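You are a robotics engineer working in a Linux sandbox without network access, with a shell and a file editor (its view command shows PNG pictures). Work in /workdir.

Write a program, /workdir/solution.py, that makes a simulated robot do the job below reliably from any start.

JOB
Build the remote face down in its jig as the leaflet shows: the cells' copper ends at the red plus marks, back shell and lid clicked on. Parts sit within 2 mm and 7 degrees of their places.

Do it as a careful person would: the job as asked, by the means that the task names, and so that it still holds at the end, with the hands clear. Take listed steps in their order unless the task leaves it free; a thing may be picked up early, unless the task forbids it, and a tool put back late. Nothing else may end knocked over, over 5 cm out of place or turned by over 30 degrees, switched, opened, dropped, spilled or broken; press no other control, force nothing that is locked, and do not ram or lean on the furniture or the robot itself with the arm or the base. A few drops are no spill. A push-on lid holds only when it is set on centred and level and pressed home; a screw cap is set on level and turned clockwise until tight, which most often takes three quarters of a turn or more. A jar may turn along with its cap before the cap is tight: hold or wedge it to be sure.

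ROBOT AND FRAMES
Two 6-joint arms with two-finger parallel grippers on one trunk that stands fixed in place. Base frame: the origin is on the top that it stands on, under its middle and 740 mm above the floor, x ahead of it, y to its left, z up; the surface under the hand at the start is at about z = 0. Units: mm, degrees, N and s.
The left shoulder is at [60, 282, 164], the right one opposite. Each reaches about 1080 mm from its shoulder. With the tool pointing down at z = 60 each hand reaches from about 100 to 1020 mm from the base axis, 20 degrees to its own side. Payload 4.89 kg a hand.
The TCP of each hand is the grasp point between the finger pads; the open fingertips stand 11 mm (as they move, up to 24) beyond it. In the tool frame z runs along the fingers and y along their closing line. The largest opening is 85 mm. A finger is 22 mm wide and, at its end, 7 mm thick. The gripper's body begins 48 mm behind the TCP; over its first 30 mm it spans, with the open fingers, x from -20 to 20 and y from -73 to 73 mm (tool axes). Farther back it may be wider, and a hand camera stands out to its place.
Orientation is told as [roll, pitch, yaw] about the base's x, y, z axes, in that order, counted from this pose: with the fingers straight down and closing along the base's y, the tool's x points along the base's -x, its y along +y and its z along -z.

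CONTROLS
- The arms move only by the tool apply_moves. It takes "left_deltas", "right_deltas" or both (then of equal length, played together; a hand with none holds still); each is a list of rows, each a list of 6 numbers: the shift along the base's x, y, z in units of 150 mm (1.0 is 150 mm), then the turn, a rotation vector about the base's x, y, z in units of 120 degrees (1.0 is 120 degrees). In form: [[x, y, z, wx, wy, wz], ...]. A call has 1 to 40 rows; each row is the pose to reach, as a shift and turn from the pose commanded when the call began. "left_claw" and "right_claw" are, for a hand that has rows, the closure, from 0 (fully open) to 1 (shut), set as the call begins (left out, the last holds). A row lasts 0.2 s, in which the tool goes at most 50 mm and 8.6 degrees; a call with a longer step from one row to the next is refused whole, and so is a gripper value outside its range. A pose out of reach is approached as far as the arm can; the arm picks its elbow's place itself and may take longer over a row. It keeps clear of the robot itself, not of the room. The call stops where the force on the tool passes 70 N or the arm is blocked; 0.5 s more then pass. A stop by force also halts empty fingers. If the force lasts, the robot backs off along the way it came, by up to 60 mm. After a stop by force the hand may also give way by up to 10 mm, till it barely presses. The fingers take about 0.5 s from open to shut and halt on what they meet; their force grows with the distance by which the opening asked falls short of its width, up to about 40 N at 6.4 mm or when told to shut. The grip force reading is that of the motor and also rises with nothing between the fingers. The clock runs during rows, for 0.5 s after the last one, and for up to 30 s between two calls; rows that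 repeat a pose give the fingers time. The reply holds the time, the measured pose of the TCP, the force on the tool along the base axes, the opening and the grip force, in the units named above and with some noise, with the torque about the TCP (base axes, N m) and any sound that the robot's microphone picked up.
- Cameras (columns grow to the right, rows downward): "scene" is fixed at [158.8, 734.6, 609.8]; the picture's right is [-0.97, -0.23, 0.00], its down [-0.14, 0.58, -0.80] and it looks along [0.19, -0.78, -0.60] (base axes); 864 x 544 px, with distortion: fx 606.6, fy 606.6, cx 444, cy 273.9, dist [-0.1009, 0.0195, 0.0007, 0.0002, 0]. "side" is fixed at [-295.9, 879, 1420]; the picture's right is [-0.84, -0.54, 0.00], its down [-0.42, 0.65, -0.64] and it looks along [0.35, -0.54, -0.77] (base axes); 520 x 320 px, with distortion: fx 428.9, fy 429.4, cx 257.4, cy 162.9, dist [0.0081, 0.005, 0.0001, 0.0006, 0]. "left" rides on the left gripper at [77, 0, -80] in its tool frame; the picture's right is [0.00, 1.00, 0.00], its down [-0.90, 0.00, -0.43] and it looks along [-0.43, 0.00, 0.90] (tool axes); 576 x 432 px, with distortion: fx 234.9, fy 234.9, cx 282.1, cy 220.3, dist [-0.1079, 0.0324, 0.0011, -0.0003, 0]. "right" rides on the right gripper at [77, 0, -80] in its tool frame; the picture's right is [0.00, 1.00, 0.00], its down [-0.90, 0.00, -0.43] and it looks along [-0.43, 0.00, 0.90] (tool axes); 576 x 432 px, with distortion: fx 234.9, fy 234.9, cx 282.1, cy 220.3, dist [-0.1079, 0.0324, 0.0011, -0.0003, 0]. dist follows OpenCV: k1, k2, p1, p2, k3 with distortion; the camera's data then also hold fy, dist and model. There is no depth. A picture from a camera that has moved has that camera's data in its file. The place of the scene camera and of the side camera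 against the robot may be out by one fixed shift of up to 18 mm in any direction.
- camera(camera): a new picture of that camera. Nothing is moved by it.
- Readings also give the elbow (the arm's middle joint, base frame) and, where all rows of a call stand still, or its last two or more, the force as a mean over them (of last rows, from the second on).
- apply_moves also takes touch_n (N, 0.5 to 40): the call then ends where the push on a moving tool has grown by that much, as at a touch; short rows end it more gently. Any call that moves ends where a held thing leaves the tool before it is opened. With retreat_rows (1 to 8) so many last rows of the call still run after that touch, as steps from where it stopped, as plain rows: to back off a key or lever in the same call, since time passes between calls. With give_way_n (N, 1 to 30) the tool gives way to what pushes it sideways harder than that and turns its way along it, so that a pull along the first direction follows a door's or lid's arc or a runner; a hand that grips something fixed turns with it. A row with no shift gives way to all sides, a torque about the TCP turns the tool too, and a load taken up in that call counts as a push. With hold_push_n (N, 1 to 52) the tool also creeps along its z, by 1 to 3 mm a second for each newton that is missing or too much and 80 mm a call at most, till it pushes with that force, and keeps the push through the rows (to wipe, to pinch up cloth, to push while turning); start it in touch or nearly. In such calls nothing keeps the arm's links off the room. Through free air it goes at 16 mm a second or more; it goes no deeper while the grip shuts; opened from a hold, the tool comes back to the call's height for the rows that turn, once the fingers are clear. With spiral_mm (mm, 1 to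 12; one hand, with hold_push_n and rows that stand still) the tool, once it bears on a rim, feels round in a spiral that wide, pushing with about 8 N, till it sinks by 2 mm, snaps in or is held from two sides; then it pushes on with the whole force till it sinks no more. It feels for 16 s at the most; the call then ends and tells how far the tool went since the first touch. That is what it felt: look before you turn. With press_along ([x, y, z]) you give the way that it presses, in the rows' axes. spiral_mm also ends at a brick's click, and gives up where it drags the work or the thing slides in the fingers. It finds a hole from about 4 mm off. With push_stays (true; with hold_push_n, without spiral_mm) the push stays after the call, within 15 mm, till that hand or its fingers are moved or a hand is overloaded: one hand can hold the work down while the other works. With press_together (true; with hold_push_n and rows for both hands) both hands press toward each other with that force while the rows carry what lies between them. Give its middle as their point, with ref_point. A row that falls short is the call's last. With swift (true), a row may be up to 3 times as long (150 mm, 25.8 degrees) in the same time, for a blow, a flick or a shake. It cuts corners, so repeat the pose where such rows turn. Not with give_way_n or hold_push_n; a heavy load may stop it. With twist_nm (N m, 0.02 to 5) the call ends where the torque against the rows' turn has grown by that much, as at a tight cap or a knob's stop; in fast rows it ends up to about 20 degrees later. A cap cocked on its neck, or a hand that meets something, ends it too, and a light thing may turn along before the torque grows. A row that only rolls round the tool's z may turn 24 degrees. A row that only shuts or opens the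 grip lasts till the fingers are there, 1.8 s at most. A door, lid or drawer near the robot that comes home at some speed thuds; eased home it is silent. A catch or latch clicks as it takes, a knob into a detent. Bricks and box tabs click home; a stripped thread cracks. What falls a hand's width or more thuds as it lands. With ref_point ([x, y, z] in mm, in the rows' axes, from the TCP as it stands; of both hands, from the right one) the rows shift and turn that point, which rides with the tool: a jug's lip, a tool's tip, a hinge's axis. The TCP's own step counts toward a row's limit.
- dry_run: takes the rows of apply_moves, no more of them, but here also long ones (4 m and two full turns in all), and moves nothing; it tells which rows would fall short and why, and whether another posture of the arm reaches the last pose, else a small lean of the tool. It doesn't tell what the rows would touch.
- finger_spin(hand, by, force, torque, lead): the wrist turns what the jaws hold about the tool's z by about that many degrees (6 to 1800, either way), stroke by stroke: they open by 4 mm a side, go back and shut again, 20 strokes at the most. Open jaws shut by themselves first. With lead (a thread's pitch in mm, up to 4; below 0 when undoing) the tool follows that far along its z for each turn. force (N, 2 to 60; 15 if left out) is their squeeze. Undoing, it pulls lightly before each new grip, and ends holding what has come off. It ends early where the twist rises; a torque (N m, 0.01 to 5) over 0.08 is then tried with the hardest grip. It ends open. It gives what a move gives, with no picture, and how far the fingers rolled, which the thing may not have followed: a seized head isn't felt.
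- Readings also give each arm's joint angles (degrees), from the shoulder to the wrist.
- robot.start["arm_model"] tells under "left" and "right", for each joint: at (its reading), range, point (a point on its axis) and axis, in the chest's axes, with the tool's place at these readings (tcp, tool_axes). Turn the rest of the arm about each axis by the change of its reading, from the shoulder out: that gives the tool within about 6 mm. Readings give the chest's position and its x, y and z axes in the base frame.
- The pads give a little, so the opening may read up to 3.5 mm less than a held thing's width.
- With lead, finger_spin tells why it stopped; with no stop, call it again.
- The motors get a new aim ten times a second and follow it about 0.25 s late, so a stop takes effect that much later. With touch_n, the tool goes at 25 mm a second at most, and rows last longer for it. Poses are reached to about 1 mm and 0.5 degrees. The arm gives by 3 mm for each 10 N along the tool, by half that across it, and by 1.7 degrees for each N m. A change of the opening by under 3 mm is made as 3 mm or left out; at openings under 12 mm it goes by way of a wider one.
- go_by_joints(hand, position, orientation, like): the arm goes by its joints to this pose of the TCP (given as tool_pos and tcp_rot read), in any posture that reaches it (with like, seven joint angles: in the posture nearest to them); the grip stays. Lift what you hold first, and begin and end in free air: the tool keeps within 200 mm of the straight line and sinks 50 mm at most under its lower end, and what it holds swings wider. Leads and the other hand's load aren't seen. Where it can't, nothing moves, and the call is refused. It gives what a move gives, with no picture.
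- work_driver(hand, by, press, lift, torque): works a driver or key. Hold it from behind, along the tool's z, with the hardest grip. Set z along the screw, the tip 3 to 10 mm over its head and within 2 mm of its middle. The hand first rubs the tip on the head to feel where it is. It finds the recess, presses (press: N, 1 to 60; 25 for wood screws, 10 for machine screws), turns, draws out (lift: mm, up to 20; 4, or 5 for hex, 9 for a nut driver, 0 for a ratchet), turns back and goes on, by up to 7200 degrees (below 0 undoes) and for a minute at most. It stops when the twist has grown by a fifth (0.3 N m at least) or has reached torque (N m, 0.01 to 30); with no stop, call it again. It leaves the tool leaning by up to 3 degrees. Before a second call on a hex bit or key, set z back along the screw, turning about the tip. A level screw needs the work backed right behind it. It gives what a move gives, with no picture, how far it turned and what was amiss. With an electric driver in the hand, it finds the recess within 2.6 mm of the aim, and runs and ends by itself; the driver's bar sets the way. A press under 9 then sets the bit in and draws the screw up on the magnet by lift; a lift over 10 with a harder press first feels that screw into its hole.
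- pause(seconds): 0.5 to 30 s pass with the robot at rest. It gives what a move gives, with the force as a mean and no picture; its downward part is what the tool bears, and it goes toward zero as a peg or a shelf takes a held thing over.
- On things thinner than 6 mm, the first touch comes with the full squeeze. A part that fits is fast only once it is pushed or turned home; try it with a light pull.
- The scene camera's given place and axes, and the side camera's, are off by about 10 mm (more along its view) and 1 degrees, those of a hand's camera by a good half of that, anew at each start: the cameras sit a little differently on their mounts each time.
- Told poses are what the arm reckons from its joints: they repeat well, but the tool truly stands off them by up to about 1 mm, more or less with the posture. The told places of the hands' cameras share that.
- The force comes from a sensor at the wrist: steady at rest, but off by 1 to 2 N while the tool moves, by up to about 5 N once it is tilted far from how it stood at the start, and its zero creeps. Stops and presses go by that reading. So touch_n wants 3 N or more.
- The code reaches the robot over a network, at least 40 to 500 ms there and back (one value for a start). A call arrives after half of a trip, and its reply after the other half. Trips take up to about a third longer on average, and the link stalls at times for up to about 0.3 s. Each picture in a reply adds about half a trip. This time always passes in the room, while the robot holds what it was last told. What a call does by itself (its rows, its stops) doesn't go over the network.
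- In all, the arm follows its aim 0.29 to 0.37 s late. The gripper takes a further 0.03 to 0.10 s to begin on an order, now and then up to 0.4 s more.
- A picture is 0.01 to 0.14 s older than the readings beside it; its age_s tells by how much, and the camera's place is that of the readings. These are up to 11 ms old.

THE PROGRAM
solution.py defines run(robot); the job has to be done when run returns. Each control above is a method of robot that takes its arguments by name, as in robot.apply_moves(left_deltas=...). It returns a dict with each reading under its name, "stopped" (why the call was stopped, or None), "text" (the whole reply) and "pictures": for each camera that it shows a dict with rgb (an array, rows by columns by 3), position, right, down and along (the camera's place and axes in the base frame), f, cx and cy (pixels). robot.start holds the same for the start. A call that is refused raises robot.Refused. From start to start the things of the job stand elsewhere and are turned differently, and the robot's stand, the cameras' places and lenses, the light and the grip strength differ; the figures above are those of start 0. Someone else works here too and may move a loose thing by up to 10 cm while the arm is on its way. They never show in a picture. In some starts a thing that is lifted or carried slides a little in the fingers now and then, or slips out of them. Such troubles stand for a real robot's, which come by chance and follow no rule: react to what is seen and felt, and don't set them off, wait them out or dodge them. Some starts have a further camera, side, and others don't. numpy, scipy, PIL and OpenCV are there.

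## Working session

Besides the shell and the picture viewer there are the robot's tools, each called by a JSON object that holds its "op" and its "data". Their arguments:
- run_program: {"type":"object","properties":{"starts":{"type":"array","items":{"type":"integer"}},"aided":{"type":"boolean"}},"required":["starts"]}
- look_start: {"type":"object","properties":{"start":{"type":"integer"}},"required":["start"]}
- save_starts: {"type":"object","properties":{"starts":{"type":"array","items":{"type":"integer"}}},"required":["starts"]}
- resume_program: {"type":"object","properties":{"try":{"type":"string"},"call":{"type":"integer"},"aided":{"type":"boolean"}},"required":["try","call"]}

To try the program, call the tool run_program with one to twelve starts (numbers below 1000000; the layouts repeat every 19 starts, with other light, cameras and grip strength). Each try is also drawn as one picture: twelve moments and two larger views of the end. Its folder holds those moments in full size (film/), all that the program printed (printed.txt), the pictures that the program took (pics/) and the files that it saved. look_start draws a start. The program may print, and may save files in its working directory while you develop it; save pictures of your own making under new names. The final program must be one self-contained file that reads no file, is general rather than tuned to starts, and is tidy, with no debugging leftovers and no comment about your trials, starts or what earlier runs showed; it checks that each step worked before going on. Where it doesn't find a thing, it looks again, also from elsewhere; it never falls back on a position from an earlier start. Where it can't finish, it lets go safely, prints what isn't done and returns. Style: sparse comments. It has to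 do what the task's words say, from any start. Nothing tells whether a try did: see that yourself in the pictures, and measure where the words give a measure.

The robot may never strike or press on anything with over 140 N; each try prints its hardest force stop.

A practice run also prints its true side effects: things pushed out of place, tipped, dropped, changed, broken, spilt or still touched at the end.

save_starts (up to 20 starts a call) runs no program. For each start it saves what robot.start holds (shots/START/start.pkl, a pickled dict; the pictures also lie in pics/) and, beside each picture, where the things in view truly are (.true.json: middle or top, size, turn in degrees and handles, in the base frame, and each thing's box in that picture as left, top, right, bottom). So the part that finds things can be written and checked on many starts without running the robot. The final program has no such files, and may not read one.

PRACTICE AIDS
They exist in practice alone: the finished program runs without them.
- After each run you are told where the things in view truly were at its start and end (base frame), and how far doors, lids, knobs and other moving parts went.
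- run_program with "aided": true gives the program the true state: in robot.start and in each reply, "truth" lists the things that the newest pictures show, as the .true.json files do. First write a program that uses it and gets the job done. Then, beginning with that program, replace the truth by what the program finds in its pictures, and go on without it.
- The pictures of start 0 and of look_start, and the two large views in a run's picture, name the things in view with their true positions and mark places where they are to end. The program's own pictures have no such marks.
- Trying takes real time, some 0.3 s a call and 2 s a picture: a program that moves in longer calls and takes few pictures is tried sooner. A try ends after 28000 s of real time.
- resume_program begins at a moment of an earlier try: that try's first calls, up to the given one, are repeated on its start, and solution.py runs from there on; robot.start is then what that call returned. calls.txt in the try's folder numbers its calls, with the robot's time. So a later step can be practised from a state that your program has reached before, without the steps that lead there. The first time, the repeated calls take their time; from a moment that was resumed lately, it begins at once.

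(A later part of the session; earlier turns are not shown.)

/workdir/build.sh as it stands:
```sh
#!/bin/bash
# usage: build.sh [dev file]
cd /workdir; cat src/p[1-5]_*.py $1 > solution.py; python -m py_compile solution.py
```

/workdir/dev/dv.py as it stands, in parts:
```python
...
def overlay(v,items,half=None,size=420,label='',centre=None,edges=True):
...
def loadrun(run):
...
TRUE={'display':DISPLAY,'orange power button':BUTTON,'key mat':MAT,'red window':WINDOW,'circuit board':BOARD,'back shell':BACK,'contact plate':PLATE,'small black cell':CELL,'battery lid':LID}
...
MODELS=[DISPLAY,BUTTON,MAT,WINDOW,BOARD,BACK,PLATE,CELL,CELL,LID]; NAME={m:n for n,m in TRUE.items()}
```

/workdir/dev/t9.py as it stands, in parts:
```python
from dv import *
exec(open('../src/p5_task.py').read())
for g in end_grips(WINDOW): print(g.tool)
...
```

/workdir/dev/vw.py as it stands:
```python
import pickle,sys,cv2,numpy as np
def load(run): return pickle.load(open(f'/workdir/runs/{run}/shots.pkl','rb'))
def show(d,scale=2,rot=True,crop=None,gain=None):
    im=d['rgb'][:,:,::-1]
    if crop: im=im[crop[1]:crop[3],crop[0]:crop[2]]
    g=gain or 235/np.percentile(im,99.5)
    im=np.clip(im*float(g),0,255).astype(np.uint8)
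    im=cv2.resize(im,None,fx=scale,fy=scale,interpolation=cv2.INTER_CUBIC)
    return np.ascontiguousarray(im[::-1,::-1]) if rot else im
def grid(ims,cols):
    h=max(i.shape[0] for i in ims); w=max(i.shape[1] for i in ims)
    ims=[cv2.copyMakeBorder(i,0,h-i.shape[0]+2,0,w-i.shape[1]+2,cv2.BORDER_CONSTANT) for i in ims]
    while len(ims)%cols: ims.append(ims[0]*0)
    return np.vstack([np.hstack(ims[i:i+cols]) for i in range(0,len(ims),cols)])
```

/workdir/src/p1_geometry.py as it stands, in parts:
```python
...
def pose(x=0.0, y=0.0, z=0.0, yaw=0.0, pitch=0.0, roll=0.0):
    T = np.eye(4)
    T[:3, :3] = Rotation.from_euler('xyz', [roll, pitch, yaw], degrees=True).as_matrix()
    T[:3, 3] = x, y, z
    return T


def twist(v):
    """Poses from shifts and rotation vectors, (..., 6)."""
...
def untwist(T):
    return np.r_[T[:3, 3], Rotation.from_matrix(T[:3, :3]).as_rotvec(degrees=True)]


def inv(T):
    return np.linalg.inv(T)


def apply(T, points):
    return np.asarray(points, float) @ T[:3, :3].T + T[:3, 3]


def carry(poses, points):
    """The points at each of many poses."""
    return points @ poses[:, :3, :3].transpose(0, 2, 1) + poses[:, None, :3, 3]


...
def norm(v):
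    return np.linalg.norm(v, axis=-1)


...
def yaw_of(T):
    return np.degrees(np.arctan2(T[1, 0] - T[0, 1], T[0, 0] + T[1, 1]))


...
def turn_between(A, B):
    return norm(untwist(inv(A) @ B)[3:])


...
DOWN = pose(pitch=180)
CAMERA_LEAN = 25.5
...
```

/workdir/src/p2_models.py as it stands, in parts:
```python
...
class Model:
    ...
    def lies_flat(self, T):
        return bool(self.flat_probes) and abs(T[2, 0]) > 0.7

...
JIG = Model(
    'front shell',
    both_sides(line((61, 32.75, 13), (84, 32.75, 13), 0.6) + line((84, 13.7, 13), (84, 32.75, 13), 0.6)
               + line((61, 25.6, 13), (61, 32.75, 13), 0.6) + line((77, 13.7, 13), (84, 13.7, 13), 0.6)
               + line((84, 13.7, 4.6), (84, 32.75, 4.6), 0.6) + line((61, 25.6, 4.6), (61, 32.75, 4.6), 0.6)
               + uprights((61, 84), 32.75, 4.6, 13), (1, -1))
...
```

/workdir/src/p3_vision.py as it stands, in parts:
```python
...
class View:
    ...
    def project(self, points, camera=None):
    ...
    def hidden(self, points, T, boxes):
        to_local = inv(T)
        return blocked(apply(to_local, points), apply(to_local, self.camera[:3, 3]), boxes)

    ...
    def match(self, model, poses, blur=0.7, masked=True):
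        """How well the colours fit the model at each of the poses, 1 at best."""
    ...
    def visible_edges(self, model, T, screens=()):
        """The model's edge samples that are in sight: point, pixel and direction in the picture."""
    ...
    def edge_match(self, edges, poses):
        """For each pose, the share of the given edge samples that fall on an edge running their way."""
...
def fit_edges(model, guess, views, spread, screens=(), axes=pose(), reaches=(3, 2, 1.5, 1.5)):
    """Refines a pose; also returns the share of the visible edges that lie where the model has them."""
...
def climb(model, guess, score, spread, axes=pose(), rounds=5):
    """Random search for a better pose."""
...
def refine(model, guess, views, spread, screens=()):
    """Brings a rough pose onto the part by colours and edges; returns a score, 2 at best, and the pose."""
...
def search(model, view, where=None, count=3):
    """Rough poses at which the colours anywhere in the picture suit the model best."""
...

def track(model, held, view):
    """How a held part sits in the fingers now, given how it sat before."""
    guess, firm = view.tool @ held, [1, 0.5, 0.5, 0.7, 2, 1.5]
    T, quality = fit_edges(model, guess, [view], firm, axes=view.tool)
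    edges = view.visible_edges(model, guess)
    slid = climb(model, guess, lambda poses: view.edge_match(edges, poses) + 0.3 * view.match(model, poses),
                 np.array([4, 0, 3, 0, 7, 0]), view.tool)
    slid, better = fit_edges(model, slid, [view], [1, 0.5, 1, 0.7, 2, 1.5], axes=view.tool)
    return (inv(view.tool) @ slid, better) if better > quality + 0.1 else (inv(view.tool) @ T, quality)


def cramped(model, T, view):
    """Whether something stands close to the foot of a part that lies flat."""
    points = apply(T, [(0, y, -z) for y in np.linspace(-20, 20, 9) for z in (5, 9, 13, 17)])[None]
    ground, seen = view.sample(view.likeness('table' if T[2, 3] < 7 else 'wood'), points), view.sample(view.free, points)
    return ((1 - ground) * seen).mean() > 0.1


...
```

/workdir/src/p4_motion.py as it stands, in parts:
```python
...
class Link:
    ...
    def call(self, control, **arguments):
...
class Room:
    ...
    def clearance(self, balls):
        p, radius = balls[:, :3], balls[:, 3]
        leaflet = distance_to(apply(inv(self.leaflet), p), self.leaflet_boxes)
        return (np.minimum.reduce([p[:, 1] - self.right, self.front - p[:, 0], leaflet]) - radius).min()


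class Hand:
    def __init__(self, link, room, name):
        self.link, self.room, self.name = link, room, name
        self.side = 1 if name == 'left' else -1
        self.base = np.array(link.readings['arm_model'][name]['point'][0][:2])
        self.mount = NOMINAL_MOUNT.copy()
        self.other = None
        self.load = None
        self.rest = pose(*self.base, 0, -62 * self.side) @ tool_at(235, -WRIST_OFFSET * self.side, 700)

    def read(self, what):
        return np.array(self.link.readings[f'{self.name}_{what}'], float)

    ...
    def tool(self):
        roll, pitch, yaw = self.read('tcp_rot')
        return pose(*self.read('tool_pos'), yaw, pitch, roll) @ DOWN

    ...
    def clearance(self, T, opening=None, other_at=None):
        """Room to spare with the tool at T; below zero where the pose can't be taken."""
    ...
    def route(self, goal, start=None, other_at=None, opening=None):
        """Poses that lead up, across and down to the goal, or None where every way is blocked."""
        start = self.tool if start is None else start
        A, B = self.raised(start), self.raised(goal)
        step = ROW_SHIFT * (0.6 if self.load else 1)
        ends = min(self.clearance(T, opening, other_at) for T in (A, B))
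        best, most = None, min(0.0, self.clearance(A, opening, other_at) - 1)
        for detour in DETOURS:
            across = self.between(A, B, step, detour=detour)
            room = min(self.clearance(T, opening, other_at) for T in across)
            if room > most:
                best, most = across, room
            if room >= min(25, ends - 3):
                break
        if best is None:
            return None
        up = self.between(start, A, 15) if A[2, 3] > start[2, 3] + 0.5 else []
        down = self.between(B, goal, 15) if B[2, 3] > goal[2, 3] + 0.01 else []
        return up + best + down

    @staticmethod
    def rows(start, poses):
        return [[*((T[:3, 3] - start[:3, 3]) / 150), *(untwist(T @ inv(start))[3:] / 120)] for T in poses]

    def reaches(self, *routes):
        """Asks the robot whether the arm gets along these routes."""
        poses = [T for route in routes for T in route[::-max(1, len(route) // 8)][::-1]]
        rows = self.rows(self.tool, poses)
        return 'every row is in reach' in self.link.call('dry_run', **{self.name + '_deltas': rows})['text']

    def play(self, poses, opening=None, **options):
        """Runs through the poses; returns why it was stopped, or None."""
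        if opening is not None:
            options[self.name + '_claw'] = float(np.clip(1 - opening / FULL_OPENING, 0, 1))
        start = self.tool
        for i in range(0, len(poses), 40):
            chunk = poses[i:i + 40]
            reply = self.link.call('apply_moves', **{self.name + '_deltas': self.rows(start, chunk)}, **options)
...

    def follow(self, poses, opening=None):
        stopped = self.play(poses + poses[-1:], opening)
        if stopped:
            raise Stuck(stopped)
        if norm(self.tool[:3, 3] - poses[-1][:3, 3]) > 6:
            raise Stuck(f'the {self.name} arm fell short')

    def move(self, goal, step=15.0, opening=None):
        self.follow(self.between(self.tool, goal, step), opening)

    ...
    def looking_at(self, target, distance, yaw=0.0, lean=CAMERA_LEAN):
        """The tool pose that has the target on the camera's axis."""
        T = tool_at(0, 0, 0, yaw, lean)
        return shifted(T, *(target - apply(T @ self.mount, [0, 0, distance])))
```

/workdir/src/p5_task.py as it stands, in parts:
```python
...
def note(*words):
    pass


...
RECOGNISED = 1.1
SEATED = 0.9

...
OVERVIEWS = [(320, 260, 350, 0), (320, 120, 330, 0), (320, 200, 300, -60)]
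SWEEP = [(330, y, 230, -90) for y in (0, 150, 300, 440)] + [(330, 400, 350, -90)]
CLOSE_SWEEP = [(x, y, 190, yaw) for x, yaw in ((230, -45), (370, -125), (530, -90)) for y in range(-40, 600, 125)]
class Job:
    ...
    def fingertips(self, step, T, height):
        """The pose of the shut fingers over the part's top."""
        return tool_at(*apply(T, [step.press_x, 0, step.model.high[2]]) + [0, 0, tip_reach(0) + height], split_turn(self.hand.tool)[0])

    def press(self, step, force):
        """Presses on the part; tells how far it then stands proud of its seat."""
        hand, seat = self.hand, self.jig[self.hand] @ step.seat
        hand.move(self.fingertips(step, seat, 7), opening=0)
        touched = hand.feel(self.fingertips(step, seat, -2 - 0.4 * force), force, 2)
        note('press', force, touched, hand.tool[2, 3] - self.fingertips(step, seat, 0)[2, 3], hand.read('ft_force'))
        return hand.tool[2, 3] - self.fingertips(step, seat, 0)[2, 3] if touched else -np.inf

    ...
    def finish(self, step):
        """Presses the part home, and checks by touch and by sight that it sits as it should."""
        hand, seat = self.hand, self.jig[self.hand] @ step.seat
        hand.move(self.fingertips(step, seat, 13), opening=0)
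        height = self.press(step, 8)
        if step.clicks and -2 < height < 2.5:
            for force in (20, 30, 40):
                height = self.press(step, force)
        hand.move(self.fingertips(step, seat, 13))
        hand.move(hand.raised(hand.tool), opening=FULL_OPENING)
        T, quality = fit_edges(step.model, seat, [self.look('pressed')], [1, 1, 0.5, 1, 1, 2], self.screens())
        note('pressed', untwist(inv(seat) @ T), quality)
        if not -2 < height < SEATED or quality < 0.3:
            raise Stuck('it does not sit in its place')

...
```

View /workdir/tmp/a.png

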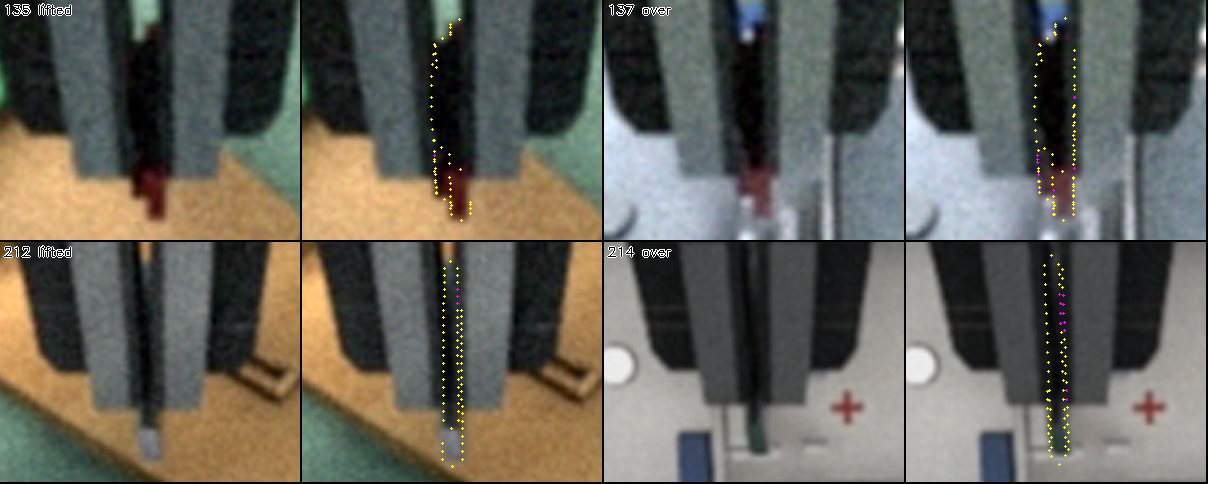

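```bash
cd /workdir && python - <<'E'
p='src/p4_motion.py'; s=open(p).read()
old=s[s.index("    @staticmethod\n    def rows"):s.index("    def reaches(")]
new='''    @staticmethod
    def rows(start, poses):
        rows, turn = [], np.zeros(3)
        for T in poses:
            short = untwist(T @ inv(start))[3:]
            turn = min((short, short * (1 - 360 / max(norm(short), 1e-6))), key=lambda way: norm(way - turn))
            rows.append([*((T[:3, 3] - start[:3, 3]) / 150), *(turn / 120)])
        return rows

'''
s=s.replace(old,new)
old=s[s.index("        start = self.tool\n        for i in range(0, len(poses), 40)"):s.index("    def follow(")]
new='''        start = self.tool
        while poses:
            n = next((i for i, T in enumerate(poses[:40]) if turn_between(start, T) > 170), 40)
            self.reply = self.link.call('apply_moves', **{self.name + '_deltas': self.rows(start, poses[:n])}, **options)
            if self.reply['stopped']:
                return self.reply['stopped']
            start, poses = poses[:n][-1], poses[n:]
        return None

'''
s=s.replace(old,new)
s=s.replace("        self.load = None\n","        self.load = None\n        self.reply = {}\n")
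open(p,'w').write(s)

p='src/p3_vision.py'; s=open(p).read()
old=s[s.index("def track("):s.index("def cramped")]
new='''def track(model, held, view):
    """How a held part sits in the fingers now, given how it sat before."""
    guess, firm = view.tool @ held, [1, 0.5, 0.5, 0.7, 2, 1.5]
    edges = view.visible_edges(model, guess)

    def unlikely(poses):
        return 0.006 * norm(carry(poses, model.corners) - apply(guess, model.corners)).mean(1) ** 1.5
    slid = climb(model, guess, lambda poses: view.edge_match(edges, poses) + 0.3 * view.match(model, poses) - unlikely(poses),
                 np.array([4, 0, 3, 0, 7, 0]), view.tool)
    T, quality = fit_edges(model, guess, [view], firm, axes=view.tool)
    slid, better = fit_edges(model, slid, [view], [1, 0.5, 1, 0.7, 2, 1.5], axes=view.tool)
    return (inv(view.tool) @ slid, better) if better - unlikely(slid[None])[0] > quality + 0.1 else (inv(view.tool) @ T, quality)


'''
open(p,'w').write(s.replace(old,new))

p='src/p5_task.py'; s=open(p).read()
old=s[s.index("        if step.clicks and -2 < height < 2.5:"):s.index("        hand.move(self.fingertips(step, seat, 13))\n")]
new='''        clicked = not step.clicks
        if step.clicks and -2 < height < 3:
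            for force in (25, 40):
                height = self.press(step, force)
                clicked = 'heard' in hand.reply
                if clicked:
                    break
            else:
                hand.play([hand.tool] * 25, hold_push_n=50)
                clicked = 'heard' in hand.reply
                note('held push', clicked, hand.tool[2, 3] - self.fingertips(step, seat, 0)[2, 3], hand.read('ft_force'))
'''
s=s.replace(old,new)
s=s.replace("SEATED = 0.9","SEATED = 1.3")
open(p,'w').write(s)
E
cd dev; cat > t22.py <<'E'
from dv import *
for run in sys.argv[1:]:
    V,D=loadrun(run); out=[]
    for v in V:
        if v.s['load'] is not None and v.tag=='lifted':
            M=MODELS[v.step]; h=v.s['load']; r=[]
            for d in ([0,0,0,0,0,0],[3,0,0,0,0,0],[0,0,3,0,0,0],[0,0,0,0,8,0]):
                c=pose(*apply(h,M.middle)); g=c@twist(d)@inv(c)@h; n,q=track(M,g,v); e=untwist(inv(c)@n@inv(h)@c); r.append(f'{e[0]:5.1f} {e[2]:5.1f} {e[4]:5.1f} q{q:.2f}')
            print(f'{M.name:14}',' | '.join(r))
E
python t22.py 014_start18
```

```text
display          0.0   0.1   0.6 q0.57 |   0.2  -0.1   0.8 q0.57 |  -0.7   1.2  -0.2 q0.59 |  -0.0   0.2   0.6 q0.57
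power button    -0.1   0.2   1.0 q0.74 |   0.5  -0.7 -17.3 q0.55 |  -1.5   2.2   0.3 q0.78 |   0.1  -0.0   4.0 q0.69
key mat         -0.5   0.0  -0.4 q0.73 |  -0.4  -0.2  -0.2 q0.72 |  -0.7   0.3  -0.6 q0.73 |  -0.4  -0.2  -0.2 q0.72
red window       0.2   0.1  -0.5 q0.49 |  -0.2   1.2 -17.2 q0.53 |  -1.5   2.8  -0.5 q0.48 |  -0.1  -0.1   8.2 q0.42
circuit board   -0.3   0.5  -0.4 q0.65 |  -0.3   0.7  -0.4 q0.66 |  -0.4   2.5   2.0 q0.62 |   0.1   0.2   4.6 q0.47
back shell       0.0  -0.3  -0.7 q0.59 |   0.1  -0.7  -1.1 q0.60 |   0.0   0.7  -0.4 q0.52 |   0.0  -0.1  -0.4 q0.58
contact plate    0.1  -0.0  -0.2 q0.32 |   3.4   0.0  -0.3 q0.28 |  -0.5   2.9   0.3 q0.29 |  -0.2  -0.0   7.6 q0.30
cell             0.3  -0.0   0.4 q0.72 |   1.7  -1.8   1.7 q0.73 |   0.1   0.2   0.3 q0.71 |  -0.6  -0.2   6.1 q0.60
cell            -0.2   0.0  -0.0 q0.54 |   3.5   0.2  -0.5 q0.41 |  -0.0   3.1   1.2 q0.49 |  -1.0  -0.2   6.7 q0.51
battery lid     -0.1   0.1  -0.5 q0.62 |  -0.1   0.0  -0.5 q0.62 |  -0.2   0.1  -0.6 q0.62 |  -0.1   0.0  -0.5 q0.62
```

```bash
cd /workdir && ./build.sh dev/aid.py && cat > dev/t23.py <<'E'
import pickle,sys
for f in ('p1_geometry','p2_models','p3_vision','p4_motion','p5_task'): exec(compile(open(f'/workdir/src/{f}.py').read(),f,'exec'))
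class R: start=pickle.load(open('/workdir/shots/0/start.pkl','rb'))
j=Job(R); j.room.front=660; j.room.right=-555
for h in (j.left,j.right):
    for jy in (-95,55):
        print(h.name,[round(h.clearance(h.looking_at(np.array([285,jy,0]),d,yaw,lean),85,h.other.rest)) for yaw,lean,d in ((0,CAMERA_LEAN,175),(70*h.side,0,165),(-70*h.side,0,165))])
    print([round(max(-99,h.clearance(h.looking_at(np.array([x,y*h.side,0]),z,yaw*h.side),85,h.other.rest))) for x,y,z,yaw in OVERVIEWS+SWEEP+CLOSE_SWEEP])
E
python dev/t23.py
```

```text
left [73, 89, 89]
left [81, 89, 89]
[89, 89, 89, 80, 80, 80, 80, 89, 89, 89, 89, 89, 89, 89, 53, 53, 53, 53, -99, -99, -49, -49, -49, -49, -49, -49]
right [73, 73, 73]
right [73, 73, 73]
[73, 73, 73, 73, 73, 65, 69, 73, 73, 73, 73, 73, 37, -58, 53, 53, 53, 53, -99, -99, -49, -49, -49, -49, -49, -57]
```

{"op": "run_program", "data": {"starts": [2,8,9,12,14,16], "aided": true}}

```text
start 2: the program ran to its end; ended at 589 s after 337 calls; force stops 0; side effects: none; picture: runs/015_start2/film.png
truly, at the start (base frame, mm): display middle [341.0, 216.0, 19.0], turned -86.0 degrees; key mat middle [336.0, 292.0, 20.0], turned -86.0 degrees; orange power button middle [331.0, 357.0, 21.0], turned -86.0 degrees; red window middle [139.0, 306.0, 6.0], turned -18.0 degrees; circuit board middle [414.0, 253.0, 22.0], turned -86.0 degrees; contact plate middle [414.0, -24.0, 5.0], turned -58.0 degrees; small black cell middle [308.0, -331.0, 19.0], turned -106.0 degrees; small black cell middle [283.0, -412.0, 19.0], turned -106.0 degrees; back shell middle [411.0, -362.0, 19.0], turned 162.0 degrees; battery lid middle [327.0, -515.0, 9.0], turned -122.0 degrees; left parts board middle [373.0, 260.0, 9.0], turned -86.0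 degrees; leaflet middle [582.0, 11.0, 133.0], turned -93.0 degrees; right parts board middle [336.0, -360.0, 14.0], turned -106.0 degrees
truly, at the end (base frame, mm): display middle [278.0, -90.0, 13.0], turned -90.0 degrees; key mat middle [277.0, -13.0, 11.0], turned -90.0 degrees; orange power button middle [278.0, -54.0, 12.0], turned -89.0 degrees; red window middle [278.0, -119.0, 17.0], turned -89.0 degrees; circuit board middle [278.0, -44.0, 21.0], turned -90.0 degrees; contact plate middle [278.0, 23.0, 26.0], turned -89.0 degrees; small black cell middle [287.0, -1.0, 26.0], turned -91.0 degrees; small black cell middle [269.0, -1.0, 26.0], turned 90.0 degrees; back shell middle [278.0, -45.0, 23.0], turned -90.0 degrees; battery lid middle [327.0, -515.0, 9.0], turned -122.0 degrees
back shell: it does not sit in its place
battery lid: the right arm has no free way
battery lid: the right arm has no free way
battery lid: the right arm has no free way
battery lid: the right arm has no free way
battery lid: the right arm has no free way
battery lid: the right arm has no free way
battery lid: the right arm has no free way
battery lid: the right arm has no free way
~~~~~^^
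  File "solution.py", line 1436, in run
    self.build()
    ~~~~~~~~~~^^
  File "solution.py", line 1429, in build
    self.assemble(step)
    ~~~~~~~~~~~~~^^^^^^
  File "solution.py", line 1424, in assemble
    raise Stuck('it could not be put in')
<run_path>.Stuck: it could not be put in

start 8: the program ran to its end; ended at 802 s after 370 calls; force stops 0; side effects: none; picture: runs/015_start8/film.png
truly, at the start (base frame, mm): display middle [217.0, 196.0, 19.0], turned -105.0 degrees; key mat middle [237.0, 271.0, 20.0], turned -105.0 degrees; orange power button middle [253.0, 333.0, 21.0], turned -105.0 degrees; red window middle [342.0, -28.0, 6.0], turned -175.0 degrees; circuit board middle [298.0, 208.0, 22.0], turned -105.0 degrees; contact plate middle [445.0, -118.0, 5.0], turned 155.0 degrees; small black cell middle [302.0, -295.0, 19.0], turned -90.0 degrees; small black cell middle [302.0, -380.0, 19.0], turned -90.0 degrees; back shell middle [333.0, -167.0, 17.0], turned -180.0 degrees; battery lid middle [461.0, -320.0, 6.0], turned 32.0 degrees; leaflet middle [617.0, -128.0, 133.0], turned -91.0 degrees; right parts board middle [338.0, -315.0, 14.0], turned -90.0 degrees; left parts board middle [261.0, 228.0, 9.0], turned -105.0 degrees; front shell middle [278.0, -45.0, 14.0], turned -90.0 degrees
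truly, at the end (base frame, mm): display middle [278.0, -89.0, 13.0], turned -90.0 degrees; key mat middle [279.0, -13.0, 11.0], turned -90.0 degrees; orange power button middle [278.0, -54.0, 12.0], turned -90.0 degrees; red window middle [279.0, -118.0, 17.0], turned -90.0 degrees; circuit board middle [278.0, -44.0, 21.0], turned -91.0 degrees; contact plate middle [445.0, -118.0, 5.0], turned 155.0 degrees; small black cell middle [302.0, -295.0, 19.0], turned -90.0 degrees; small black cell middle [302.0, -380.0, 19.0], turned -90.0 degrees; back shell middle [278.0, -45.0, 23.0], turned -90.0 degrees; battery lid middle [461.0, -320.0, 6.0], turned 32.0 degrees; front shell middle [278.0, -45.0, 14.0], turned -90.0 degrees; right parts board middle [338.0, -315.0, 14.0], turned -90.0 degrees; left parts board middle [261.0, 228.0, 9.0], turned -105.0 degrees; leaflet middle [617.0, -128.0, 133.0], turned -91.0 degrees
back shell: the right arm fell short
back shell: the right arm fell short
back shell: the right arm fell short
back shell: the right arm fell short
back shell: the right arm fell short
back shell: the right arm fell short
back shell: the right arm fell short
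back shell: the right arm fell short
~~~~~^^
  File "solution.py", line 1436, in run
    self.build()
    ~~~~~~~~~~^^
  File "solution.py", line 1429, in build
    self.assemble(step)
    ~~~~~~~~~~~~~^^^^^^
  File "solution.py", line 1424, in assemble
    raise Stuck('it could not be put in')
<run_path>.Stuck: it could not be put in

start 9: the program ran to its end; ended at 775 s after 397 calls; force stops 0; side effects: none; picture: runs/015_start9/film.png
truly, at the start (base frame, mm): display middle [220.0, 239.0, 19.0], turned -101.0 degrees; key mat middle [234.0, 315.0, 20.0], turned -101.0 degrees; orange power button middle [246.0, 378.0, 21.0], turned -101.0 degrees; red window middle [305.0, 402.0, 2.0], turned -59.0 degrees; circuit board middle [299.0, 257.0, 22.0], turned -101.0 degrees; contact plate middle [263.0, 117.0, 5.0], turned 86.0 degrees; small black cell middle [246.0, -318.0, 19.0], turned -69.0 degrees; small black cell middle [276.0, -397.0, 19.0], turned -69.0 degrees; back shell middle [308.0, -268.0, 19.0], turned -69.0 degrees; battery lid middle [504.0, -424.0, 6.0], turned -22.0 degrees; leaflet middle [563.0, -90.0, 133.0], turned -88.0 degrees; front shell middle [278.0, -45.0, 14.0], turned -90.0 degrees; right parts board middle [287.0, -324.0, 14.0], turned -69.0 degrees; left parts board middle [262.0, 274.0, 9.0], turned -101.0 degrees
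truly, at the end (base frame, mm): display middle [278.0, -90.0, 13.0], turned -90.0 degrees; key mat middle [278.0, -13.0, 11.0], turned -90.0 degrees; orange power button middle [279.0, -54.0, 12.0], turned -90.0 degrees; circuit board middle [279.0, -45.0, 21.0], turned -90.0 degrees; contact plate middle [278.0, 23.0, 26.0], turned 91.0 degrees; small black cell middle [269.0, -1.0, 26.0], turned 90.0 degrees; small black cell middle [288.0, 0.0, 26.0], turned -90.0 degrees; back shell middle [278.0, -45.0, 23.0], turned -90.0 degrees; battery lid middle [279.0, 2.0, 28.0], turned -90.0 degrees
red window: it does not go in
back shell: stopped in row 2 (left hand): the held thing left the tool; the commanded pose is now the measured one
back shell: it does not sit in its place

start 12: the program ran to its end; ended at 428 s after 257 calls; force stops 0; side effects: none; picture: runs/015_start12/film.png
truly, at the start (base frame, mm): display middle [223.0, 167.0, 19.0], turned -100.0 degrees; key mat middle [236.0, 243.0, 20.0], turned -100.0 degrees; orange power button middle [247.0, 307.0, 21.0], turned -100.0 degrees; red window middle [328.0, 59.0, 2.0], turned 93.0 degrees; circuit board middle [303.0, 186.0, 22.0], turned -100.0 degrees; contact plate middle [168.0, -270.0, 5.0], turned -42.0 degrees; small black cell middle [326.0, -323.0, 19.0], turned -98.0 degrees; small black cell middle [313.0, -407.0, 19.0], turned -98.0 degrees; back shell middle [404.0, -309.0, 19.0], turned -98.0 degrees; battery lid middle [380.0, -579.0, 6.0], turned 104.0 degrees; leaflet middle [596.0, -42.0, 133.0], turned -95.0 degrees; right parts board middle [358.0, -348.0, 14.0], turned -98.0 degrees; left parts board middle [265.0, 202.0, 9.0], turned -100.0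 degrees; front shell middle [278.0, -95.0, 14.0], turned -90.0 degrees
truly, at the end (base frame, mm): display middle [279.0, -140.0, 13.0], turned -90.0 degrees; key mat middle [279.0, -63.0, 11.0], turned -90.0 degrees; orange power button middle [279.0, -104.0, 12.0], turned -90.0 degrees; circuit board middle [278.0, -94.0, 21.0], turned -90.0 degrees; small black cell middle [326.0, -323.0, 19.0], turned -98.0 degrees; small black cell middle [313.0, -407.0, 19.0], turned -98.0 degrees; back shell middle [278.0, -95.0, 23.0], turned -90.0 degrees; battery lid middle [380.0, -579.0, 6.0], turned 104.0 degrees
contact plate: no hand reaches it
contact plate: no hand reaches it
contact plate: no hand reaches it
contact plate: no hand reaches it
contact plate: no hand reaches it
contact plate: no hand reaches it
contact plate: no hand reaches it
contact plate: no hand reaches it
~~~~~^^
  File "solution.py", line 1436, in run
    self.build()
    ~~~~~~~~~~^^
  File "solution.py", line 1429, in build
    self.assemble(step)
    ~~~~~~~~~~~~~^^^^^^
  File "solution.py", line 1424, in assemble
    raise Stuck('it could not be put in')
<run_path>.Stuck: it could not be put in

start 14: the program ran to its end; ended at 335 s after 218 calls; force stops 0; side effects: none; picture: runs/015_start14/film.png
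truly, at the start (base frame, mm): display middle [298.0, 206.0, 19.0], turned -90.0 degrees; key mat middle [298.0, 283.0, 20.0], turned -90.0 degrees; orange power button middle [299.0, 348.0, 21.0], turned -90.0 degrees; red window middle [340.0, 86.0, 6.0], turned -117.0 degrees; circuit board middle [373.0, 238.0, 22.0], turned -90.0 degrees; contact plate middle [481.0, -339.0, 5.0], turned 139.0 degrees; small black cell middle [258.0, -350.0, 19.0], turned -80.0 degrees; small black cell middle [273.0, -434.0, 19.0], turned -80.0 degrees; back shell middle [293.0, -221.0, 15.0], turned 7.0 degrees; battery lid middle [393.0, -425.0, 12.0], turned -163.0 degrees; leaflet middle [570.0, 12.0, 133.0], turned -83.0 degrees; front shell middle [278.0, -45.0, 14.0], turned -90.0 degrees; right parts board middle [296.0, -364.0, 14.0], turned -80.0 degrees; left parts board middle [333.0, 248.0, 9.0], turned -90.0 degrees
truly, at the end (base frame, mm): display middle [278.0, -90.0, 13.0], turned -90.0 degrees; key mat middle [278.0, -14.0, 11.0], turned -90.0 degrees; orange power button middle [278.0, -55.0, 12.0], turned -90.0 degrees; red window middle [277.0, -119.0, 17.0], turned -90.0 degrees; circuit board middle [278.0, -45.0, 21.0], turned -90.0 degrees; contact plate middle [481.0, -339.0, 5.0], turned 139.0 degrees; small black cell middle [258.0, -350.0, 19.0], turned -80.0 degrees; small black cell middle [273.0, -434.0, 19.0], turned -80.0 degrees; back shell middle [278.0, -45.0, 23.0], turned -90.0 degrees; battery lid middle [393.0, -425.0, 12.0], turned -163.0 degrees; front shell middle [278.0, -45.0, 14.0], turned -90.0 degrees; leaflet middle [570.0, 12.0, 133.0], turned -83.0 degrees; left parts board middle [333.0, 248.0, 9.0], turned -90.0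 degrees; right parts board middle [296.0, -364.0, 14.0], turned -80.0 degrees
contact plate: no hand reaches it
contact plate: no hand reaches it
contact plate: no hand reaches it
contact plate: no hand reaches it
contact plate: no hand reaches it
contact plate: no hand reaches it
contact plate: no hand reaches it
contact plate: no hand reaches it
~~~~~^^
  File "solution.py", line 1436, in run
    self.build()
    ~~~~~~~~~~^^
  File "solution.py", line 1429, in build
    self.assemble(step)
    ~~~~~~~~~~~~~^^^^^^
  File "solution.py", line 1424, in assemble
    raise Stuck('it could not be put in')
<run_path>.Stuck: it could not be put in

start 16: the program ran to its end; ended at 621 s after 345 calls; force stops 0; side effects: none; picture: runs/015_start16/film.png
truly, at the start (base frame, mm): display middle [187.0, 164.0, 19.0], turned -98.0 degrees; key mat middle [198.0, 241.0, 20.0], turned -98.0 degrees; orange power button middle [208.0, 305.0, 21.0], turned -98.0 degrees; red window middle [438.0, 353.0, 6.0], turned 102.0 degrees; circuit board middle [266.0, 186.0, 22.0], turned -98.0 degrees; small black cell middle [254.0, -287.0, 19.0], turned -85.0 degrees; small black cell middle [261.0, -372.0, 19.0], turned -85.0 degrees; back shell middle [327.0, -256.0, 19.0], turned -85.0 degrees; battery lid middle [389.0, -442.0, 8.0], turned -66.0 degrees; leaflet middle [563.0, -140.0, 133.0], turned -73.0 degrees; front shell middle [278.0, -45.0, 14.0], turned -90.0 degrees; right parts board middle [291.0, -304.0, 14.0], turned -85.0 degrees
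truly, at the end (base frame, mm): display middle [277.0, -90.0, 13.0], turned -90.0 degrees; key mat middle [278.0, -14.0, 11.0], turned -91.0 degrees; orange power button middle [277.0, -53.0, 12.0], turned -91.0 degrees; circuit board middle [277.0, -44.0, 21.0], turned -90.0 degrees; small black cell middle [254.0, -287.0, 19.0], turned -85.0 degrees; small black cell middle [261.0, -372.0, 19.0], turned -85.0 degrees; back shell middle [278.0, -45.0, 23.0], turned -90.0 degrees; battery lid middle [389.0, -442.0, 8.0], turned -66.0 degrees; front shell middle [278.0, -45.0, 14.0], turned -90.0 degrees; left parts board middle [228.0, 201.0, 9.0], turned -98.0 degrees; right parts board middle [291.0, -304.0, 14.0], turned -85.0 degrees; leaflet middle [563.0, -140.0, 133.0], turned -73.0 degrees
back shell: it does not sit in its place
contact plate: it does not stay in one place
contact plate: the right arm fell short
contact plate: it does not stay in one place
contact plate: the fingers did not get it
contact plate: the fingers did not get it
contact plate: no hand reaches it
contact plate: no hand reaches it
contact plate: no hand reaches it
~~~~~^^
  File "solution.py", line 1436, in run
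    self.build()
    ~~~~~~~~~~^^
  File "solution.py", line 1429, in build
    self.assemble(step)
    ~~~~~~~~~~~~~^^^^^^
  File "solution.py", line 1424, in assemble
    raise Stuck('it could not be put in')
<run_path>.Stuck: it could not be put in
```

```bash
cd /workdir && cat > dev/lg.sh <<'E'
#!/bin/bash
# lg.sh RUN FROM TO [exclude]
awk -v a=$2 -v b=$3 '{n=substr($1,2)+0; if (n>=a && n<=b) print}' /workdir/runs/$1/log.txt | grep -vE "\] (${4:-xxxx}) " | cut -c1-${5:-130}
E
chmod +x dev/lg.sh; for s in 2 8 9 12 14 16; do echo "--- $s"; grep -E "TROUBLE|DRY|STOP|touched|heard|held push|shoved" runs/015_start$s/log.txt | cut -c1-100 | awk '{k=$2$3$4$5$6$7; if (k!=p) print; p=k}' | head -14; grep -E "press " runs/015_start$s/log.txt | awk '{printf "%s:%s ",$3,$5}'; echo; done
```

```text
--- 2
[125] DRY right hand would fall short: row 7, 8, 9, 10 (row 7: the arm would meet the robot's body; 
[205] TROUBLE it does not sit in its place
[230] KEY heard snap
[306] TROUBLE the right arm has no free way
8:0.13 8:0.14 8:-0.14 8:-0.12 8:0.22 8:4.52 8:1.42 25:0.02 8:-0.54 8:-0.80 8:-0.50 
--- 8
[188] KEY heard snap
[188] TROUBLE the right arm fell short
[221] held push False -0.80 [-10.5  -9.9  50.1]
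[222] TROUBLE the right arm fell short
[224] STOP stopped in row 2 (right hand): the held thing left the tool; the commanded pose is now th
[250] held push False -1.00 [-9.9 -7.  50. ]
[251] TROUBLE the right arm fell short
[253] STOP stopped in row 2 (right hand): the held thing left the tool; the commanded pose is now th
[279] held push False -0.90 [-10.8  -7.1  49.8]
[280] TROUBLE the right arm fell short
[282] STOP stopped in row 2 (right hand): the held thing left the tool; the commanded pose is now th
[308] held push False -0.90 [-10.3 -10.5  50.8]
[309] TROUBLE the right arm fell short
[311] STOP stopped in row 2 (right hand): the held thing left the tool; the commanded pose is now th
8:0.32 8:-0.00 8:-0.48 8:-0.25 8:-0.20 8:0.20 25:0.10 40:-0.10 8:0.10 25:0.10 40:-0.00 8:-0.20 25:-0.20 40:0.10 8:-0.00 25:-0.20 40:0.10 8:-0.00 25:0.20 40:0.10 8:0.30 25:-0.00 40:-0.00 
--- 9
[185] TROUBLE it does not go in
[244] STOP stopped in row 2 (left hand): the held thing left the tool; the commanded pose is now the
[244] TROUBLE stopped in row 2 (left hand): the held thing left the tool; the commanded pose is now 
[270] TROUBLE it does not sit in its place
[295] KEY heard snap
8:0.09 8:0.07 8:-0.16 8:-0.00 8:0.33 8:2.03 8:-2.37 8:1.63 25:0.63 8:-0.43 8:-0.58 8:-0.60 8:1.56 25:0.16 
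--- 12
[137] touched on the way down 1.28
[150] touched on the way down 1.29
[226] KEY heard snap
[233] TROUBLE no hand reaches it
8:0.17 8:0.28 8:-0.19 8:0.05 8:0.39 8:1.59 25:0.39 
--- 14
[191] KEY heard snap
[194] TROUBLE no hand reaches it
8:0.40 8:0.46 8:0.12 8:0.23 8:0.25 8:1.46 25:0.46 
--- 16
[196] TROUBLE it does not sit in its place
[221] KEY heard snap
[245] TROUBLE it does not stay in one place
[258] TROUBLE the right arm fell short
[282] TROUBLE it does not stay in one place
[308] touched on the way down 15.61
[309] TROUBLE the fingers did not get it
[323] touched on the way down 15.63
[324] TROUBLE the fingers did not get it
[336] TROUBLE no hand reaches it
8:0.47 8:0.15 8:-0.39 8:-0.08 8:0.15 8:4.65 8:1.45 25:0.25 
```

```bash
cd /workdir && echo S2; dev/lg.sh 015_start2 182 232 "seen|joint"; dev/lg.sh 015_start2 303 308;  echo S8; dev/lg.sh 015_start8 176 190 "seen|joint"; echo S16; dev/lg.sh 015_start16 180 222 "seen|joint"
```

```text
S2
[182]   true pressed [278.0, -45.0, 21.0] -90.00 0
[182] pressed [ 0.53  0.    0.14 -0.36  0.29 -0.33] 0.75
[182] == back shell (wall 1252s, robot 329s)
[185]   true aside [411.0, -362.0, 19.0] 162.00 0
[185] part <410.7 -362.5 12.1 r-0.1 p-0.3 y161.2> 1
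[188]   true hover [411.0, -362.0, 19.0] 162.00 0
[188] part <410.8 -362.5 12.1 r-0.1 p-0.3 y161.3> 2
[191] grip [ 0.5   0.01  0.18  0.1  -0.3  -0.25] 50.40 41.8 [-0.1 -0.2  0.7]
[193]   true lifted [411.0, -363.0, 58.0] 162.00 0
[193] held [ 0.06 -0.01 -0.1  -0.04  0.11 -0.05] 0.69 50.40
[195]   true over [278.0, -44.0, 37.0] -90.00 0
[195] held [ 0.04  0.08 -0.1   0.1  -0.02  0.02] 0.63 50.40
[195] jig [ 0.2  -0.17  0.01 -0.02 -0.03  0.16] 0.76
[197] down True 0.00 [ 0.77  0.57  3.61 -0.06 -1.13  0.11] [ 0.2 -0.3  2.4]
[202] press 8 True 4.52 [0.  0.  2.6]
[205]   true pressed [280.0, -45.0, 27.0] -89.00 2
[205] pressed [ 0.65  0.96  0.64 -0.41  0.95  0.54] 0.46
[205] TROUBLE it does not sit in its place
[208]   true trouble [280.0, -45.0, 27.0] -89.00 2
[211]   true aside [280.0, -45.0, 27.0] -89.00 2
[211] part <279.7 -46.1 20.0 r-0.7 p-2.2 y-89.3> 1
[214]   true hover [280.0, -45.0, 27.0] -89.00 2
[214] part <280.1 -46.2 20.4 r-0.2 p-2.0 y-89.1> 2
[217] grip [-0.05 -0.23 -0.68  0.1  -0.2  -0.05] 50.40 41.6 [-0.4  0.1  0.9]
[219]   true lifted [280.0, -46.0, 58.0] -89.00 2
[219] held [-0.81 -0.1  -0.57  0.21  1.55 -0.18] 0.54 50.40
[221]   true over [278.0, -45.0, 36.0] -90.00 1
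[221] held [-0.55 -0.02  0.25  0.12  0.4   0.05] 0.67 50.40
[221] jig [ 0.31 -0.42 -0.02 -0.01 -0.06  0.12] 0.75
[223] down False 0.00 [-0.43  0.58  1.47  0.1   0.25 -0.15] [ 0.5 -0.1  5.5]
[228] press 8 True 1.42 [-0.2 -0.4  1.9]
[230] KEY heard snap
[230] press 25 True 0.02 [-0.1  0.1  3. ]
[304]   true pressed [269.0, -1.0, 26.0] 90.00 11
[304] pressed [-0.56 -0.16 -0.28 -0.    0.27  0.16] 0.71
[304] == battery lid (wall 2027s, robot 555s)
[306] TROUBLE the right arm has no free way
S8
[176]   true hover [333.0, -167.0, 17.0] -180.00 4
[176] part <333.7 -167.6 10.7 r4.1 p-0.0 y-179.5> 2
[179] grip [ 0.5   0.43  0.3  -0.36  0.07  0.08] 50.40 35.3 [ 0.6 -0.1  1.1]
[181]   true lifted [333.0, -167.0, 59.0] -180.00 4
[181] held [ 0.12  0.52  0.23  0.61 -0.1  -0.23] 0.65 50.40
[183]   true over [278.0, -46.0, 37.0] -90.00 1
[183] held [-0.03  0.11 -0.14  0.25 -0.19  0.04] 0.58 50.40
[183] jig [-0.28  0.24  0.05 -0.01 -0.    0.04] 0.78
[185] down False 0.00 [-0.46  0.04  1.32  0.17  0.3  -0.32] [-0.1 -0.4  5.1]
[188] KEY heard snap
[188] TROUBLE the right arm fell short
S16
[182] grip [ 0.11 -0.24  0.59 -0.3   0.   -0.18] 50.30 36.9 [0.3 0.1 0.5]
[184]   true lifted [327.0, -256.0, 59.0] -85.00 0
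[184] held [ 0.04 -0.01  0.22  0.2   0.05  0.01] 0.60 50.30
[186]   true over [278.0, -45.0, 37.0] -90.00 1
[186] held [ 0.06  0.12 -0.03  0.29  0.1  -0.07] 0.60 50.30
[186] jig [-0.18 -0.32  0.03 -0.02 -0.02  0.05] 0.71
[188] down True 0.00 [-0.16  0.15  3.46  0.14 -0.92 -0.2 ] [0.2 0.2 2.1]
[193] press 8 True 4.65 [-0.2 -0.3  2.3]
[196]   true pressed [277.0, -45.0, 27.0] -91.00 2
[196] pressed [-0.27 -0.11  0.25  0.41  1.23 -0.21] 0.37
[196] TROUBLE it does not sit in its place
[199]   true trouble [277.0, -45.0, 27.0] -91.00 2
[202]   true aside [277.0, -45.0, 27.0] -91.00 2
[202] part <276.7 -45.7 19.4 r-0.3 p-2.2 y-91.3> 1
[205]   true hover [277.0, -45.0, 27.0] -91.00 2
[205] part <276.7 -45.6 19.4 r-0.2 p-2.4 y-91.2> 2
[208] grip [-0.09  0.37 -0.13 -0.1  -0.3   0.  ] 50.30 36.8 [ 0.9 -0.1  2.8]
[210]   true lifted [277.0, -45.0, 58.0] -91.00 2
[210] held [-1.58  0.54 -0.05  0.18  2.29 -0.04] 0.55 50.30
[212]   true over [278.0, -45.0, 37.0] -90.00 0
[212] held [-0.08 -0.06  0.17 -0.12  0.21  0.03] 0.65 50.30
[212] jig [ 0.15  0.02  0.05 -0.01  0.01  0.06] 0.82
[214] down True 0.00 [-0.31  0.56  3.37 -0.01 -0.61  0.13] [-0.1 -0.3  1.8]
[219] press 8 True 1.45 [-0.1  0.3  1.7]
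[221] KEY heard snap
[221] press 25 True 0.25 [-0.6 -0.1  2.8]
```

```bash
cd /workdir && for s in 12 14 16; do echo S$s; grep -A1 "spot contact" runs/015_start$s/log.txt | head -4; done; dev/lg.sh 015_start12 229 234; dev/lg.sh 015_start14 194 195;  dev/lg.sh 015_start16 224 260 "joint"
```

```text
S12
[54] spot contact plate 1.31 <622.1 515.1 -1.7 r7.5 p84.9 y97.6>
[54] at <614.7 514.5 0.1 r24.1 p72.7 y115.6> 0
S14
[54] spot contact plate 1.41 <607.7 -665.2 0.7 r107.7 p84.4 y-166.3>
[54] at <610.5 -669.2 -1.7 r175.7 p71.8 y-96.0> 1
S16
[54] spot contact plate 1.44 <430.9 350.3 11.2 r6.8 p-3.9 y104.1>
[54] at <437.7 353.7 0.3 r0.0 p-0.1 y103.6> 2
[229]   true pressed [278.0, -95.0, 23.0] -90.00 0
[229] pressed [-0.25  0.59  0.37  0.02 -0.16 -0.02] 0.84
[229] == contact plate (wall 1526s, robot 399s)
[233]   true aside [168.0, -270.0, 5.0] -42.00 0
[233] seen 1.28 <713.3 513.9 3.2 r25.2 p84.0 y116.1>
[233] part <713.2 514.6 0.6 r-1.4 p78.6 y89.4> 1
[233] TROUBLE no hand reaches it
[194]   true pressed [278.0, -45.0, 23.0] -90.00 0
[194] pressed [ 0.52 -0.73 -0.08 -0.1   0.35 -0.03] 0.86
[194] == contact plate (wall 1261s, robot 318s)
[194] TROUBLE no hand reaches it
[224]   true pressed [278.0, -45.0, 23.0] -90.00 0
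[224] pressed [-0.4   0.4   0.11  0.24  0.38 -0.09] 0.54
[224] == contact plate (wall 1502s, robot 399s)
[227]   true aside
[227] seen 1.08 <330.8 295.3 10.1 r-0.1 p-0.1 y172.5>
[227] part <329.4 295.6 8.0 r0.1 p-0.0 y172.8> 1
[230]   true hover
[230] seen 1.03 <316.6 280.9 8.6 r1.2 p1.2 y-7.1>
[230] part <316.7 280.7 8.0 r-0.0 p-0.0 y-7.0> 1
[233]   true hover
[233] seen 1.30 <310.5 243.0 -1.0 r1.5 p-0.4 y170.6>
[233] part <310.6 241.7 8.0 r-0.0 p-0.0 y170.4> 1
[236]   true hover
[236] seen 1.23 <304.1 196.1 21.3 r1.6 p1.6 y171.6>
[236] part <305.3 205.3 -0.0 r0.0 p0.3 y171.2> 1
[239]   true hover
[239] seen 1.19 <298.8 159.3 11.0 r-1.2 p1.1 y171.1>
[239] part <298.9 159.7 8.0 r-0.0 p0.3 y170.7> 1
[242]   true hover
[242] seen 1.38 <293.1 119.3 1.5 r2.4 p-1.7 y-7.9>
[242] part <292.2 114.0 8.0 r0.0 p-0.3 y-9.0> 1
[245]   true hover
[245] seen 0.99 <286.9 74.8 -1.9 r3.0 p4.4 y170.9>
[245] part <286.4 75.5 0.0 r0.0 p0.3 y170.3> 1
[245] TROUBLE it does not stay in one place
[248]   true trouble
[251]   true aside
[251] seen 1.34 <311.7 26.4 2.9 r-1.4 p8.6 y-0.2>
[251] part <308.3 26.5 -3.4 r-0.2 p17.8 y-0.2> 1
[254]   true hover
[254] seen 1.02 <168.6 71.0 7.5 r0.1 p-0.4 y70.4>
[254] part <309.1 26.1 -7.1 r9.0 p8.1 y-1.6> 2
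[257]   true hover
[257] seen 1.02 <173.5 65.3 9.8 r6.7 p-2.5 y77.3>
[257] part <309.9 26.3 -5.0 r1.3 p6.7 y-0.5> 3
[258] TROUBLE the right arm fell short
```

```bash
cd /workdir/dev && cat > t24.py <<'E'
"""survey benchmark for one model: true score per view, top false"""
from dv import *
import warnings; warnings.simplefilter('ignore')
M=eval(sys.argv[1]); ims=[]
for run in sys.argv[2:]:
    V,D=loadrun(run); S=[v for v in V if v.tag=='low' and v.step==0]; S=[v for v in S if abs(yaw_of(v.tool@DOWN))>30][:10]; K={}
    for v in V[:18]:
        for t in v.s['truth']:
            if v.tag in('low','high','calib'): K[t['name'],tuple(np.round(np.array(t['centre'])/5))]=t
    doubts=[(JIG,D['jig']['left'],.2)]+[(TRUE[k],pose(*t['centre'],t['yaw'])@pose(*-TRUE[k].middle),.8) for (k,_),t in K.items() if k in TRUE and TRUE[k] is not M]
    tr=[t for (k,_),t in K.items() if k==NAME[M]]
    C=[]
    for v in S:
        pen=lambda p: sum(c*v.hidden(p,T,o.bounds) for o,T,c in doubts)
        for T in [*search(M,v,lambda p:pen(p)==0),*search(M,v,lambda p:pen(p)>0,1)]:
            s,T=refine(M,T,[v],[2,2,3,2,2,3]); m=apply(T,M.middle)
            C.append((s-pen(m[None])[0]-.2*M.lies_flat(T),min(norm(v.project(m)-v.project(np.array(t['centre']))) for t in tr)<10,T,v))
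    C.sort(key=lambda c:-c[0]); G=[c for c in C if c[1]]; B=[c for c in C if not c[1]]
    print(run,tr[0]['centre'],[round(float(c[0]),2) for c in G[:4]],[(round(float(c[0]),2),apply(c[2],M.middle).round().tolist()) for c in B[:2]])
    v=min(S,key=lambda v:norm(v.project(np.array(tr[0]['centre']))-[280,130]))
    for c in (G[:1] or [(0,0,pose(*tr[0]['centre']),v)])+B[:2]: ims.append(overlay(c[3],[(M,c[2])],45,250,f'{run[9:]} {c[0]:.2f} {c[1]}',edges=False))
cv2.imwrite(f'../tmp/{os.environ.get("O","a")}.png',grid(ims,6))
E
(O=a python t24.py PLATE 015_start2 015_start8 015_start9 014_start18 & O=b python t24.py PLATE 015_start12 015_start14 015_start16 013_start12; wait); python -c "
import cv2,numpy as np
cv2.imwrite('../tmp/a.png',np.vstack([cv2.imread('../tmp/a.png'),cv2.imread('../tmp/b.png')]))"
```

```text
015_start12 [168.0, -270.0, 5.0] [1.17] [(1.11, [622.0, 520.0, -1.0]), (1.08, [94.0, -474.0, 4.0])]
015_start14 [481.0, -339.0, 5.0] [1.22] [(1.22, [295.0, 122.0, 8.0]), (1.21, [608.0, -660.0, 1.0])]
015_start16 [275.0, -442.0, 11.0] [] [(1.44, [432.0, 350.0, 16.0]), (1.35, [431.0, 344.0, 16.0])]
013_start12 [168.0, -270.0, 5.0] [1.21] [(1.02, [331.0, 64.0, 12.0]), (1.01, [380.0, -538.0, 16.0])]
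015_start2 [414.0, -24.0, 5.0] [1.63, 1.61, 1.58] [(1.45, [323.0, 131.0, 15.0]), (1.27, [77.0, -493.0, -1.0])]
015_start8 [445.0, -118.0, 5.0] [1.51, 1.47] [(1.28, [526.0, -321.0, -0.0]), (1.28, [78.0, -496.0, 2.0])]
015_start9 [263.0, 117.0, 5.0] [1.77, 1.76, 1.73, 1.71] [(1.3, [79.0, -490.0, 3.0]), (1.09, [108.0, -470.0, 13.0])]
014_start18 [254.0, -110.0, 12.0] [1.63, 1.58, 1.52] [(1.3, [269.0, -74.0, 23.0]), (1.23, [361.0, -385.0, 13.0])]
```

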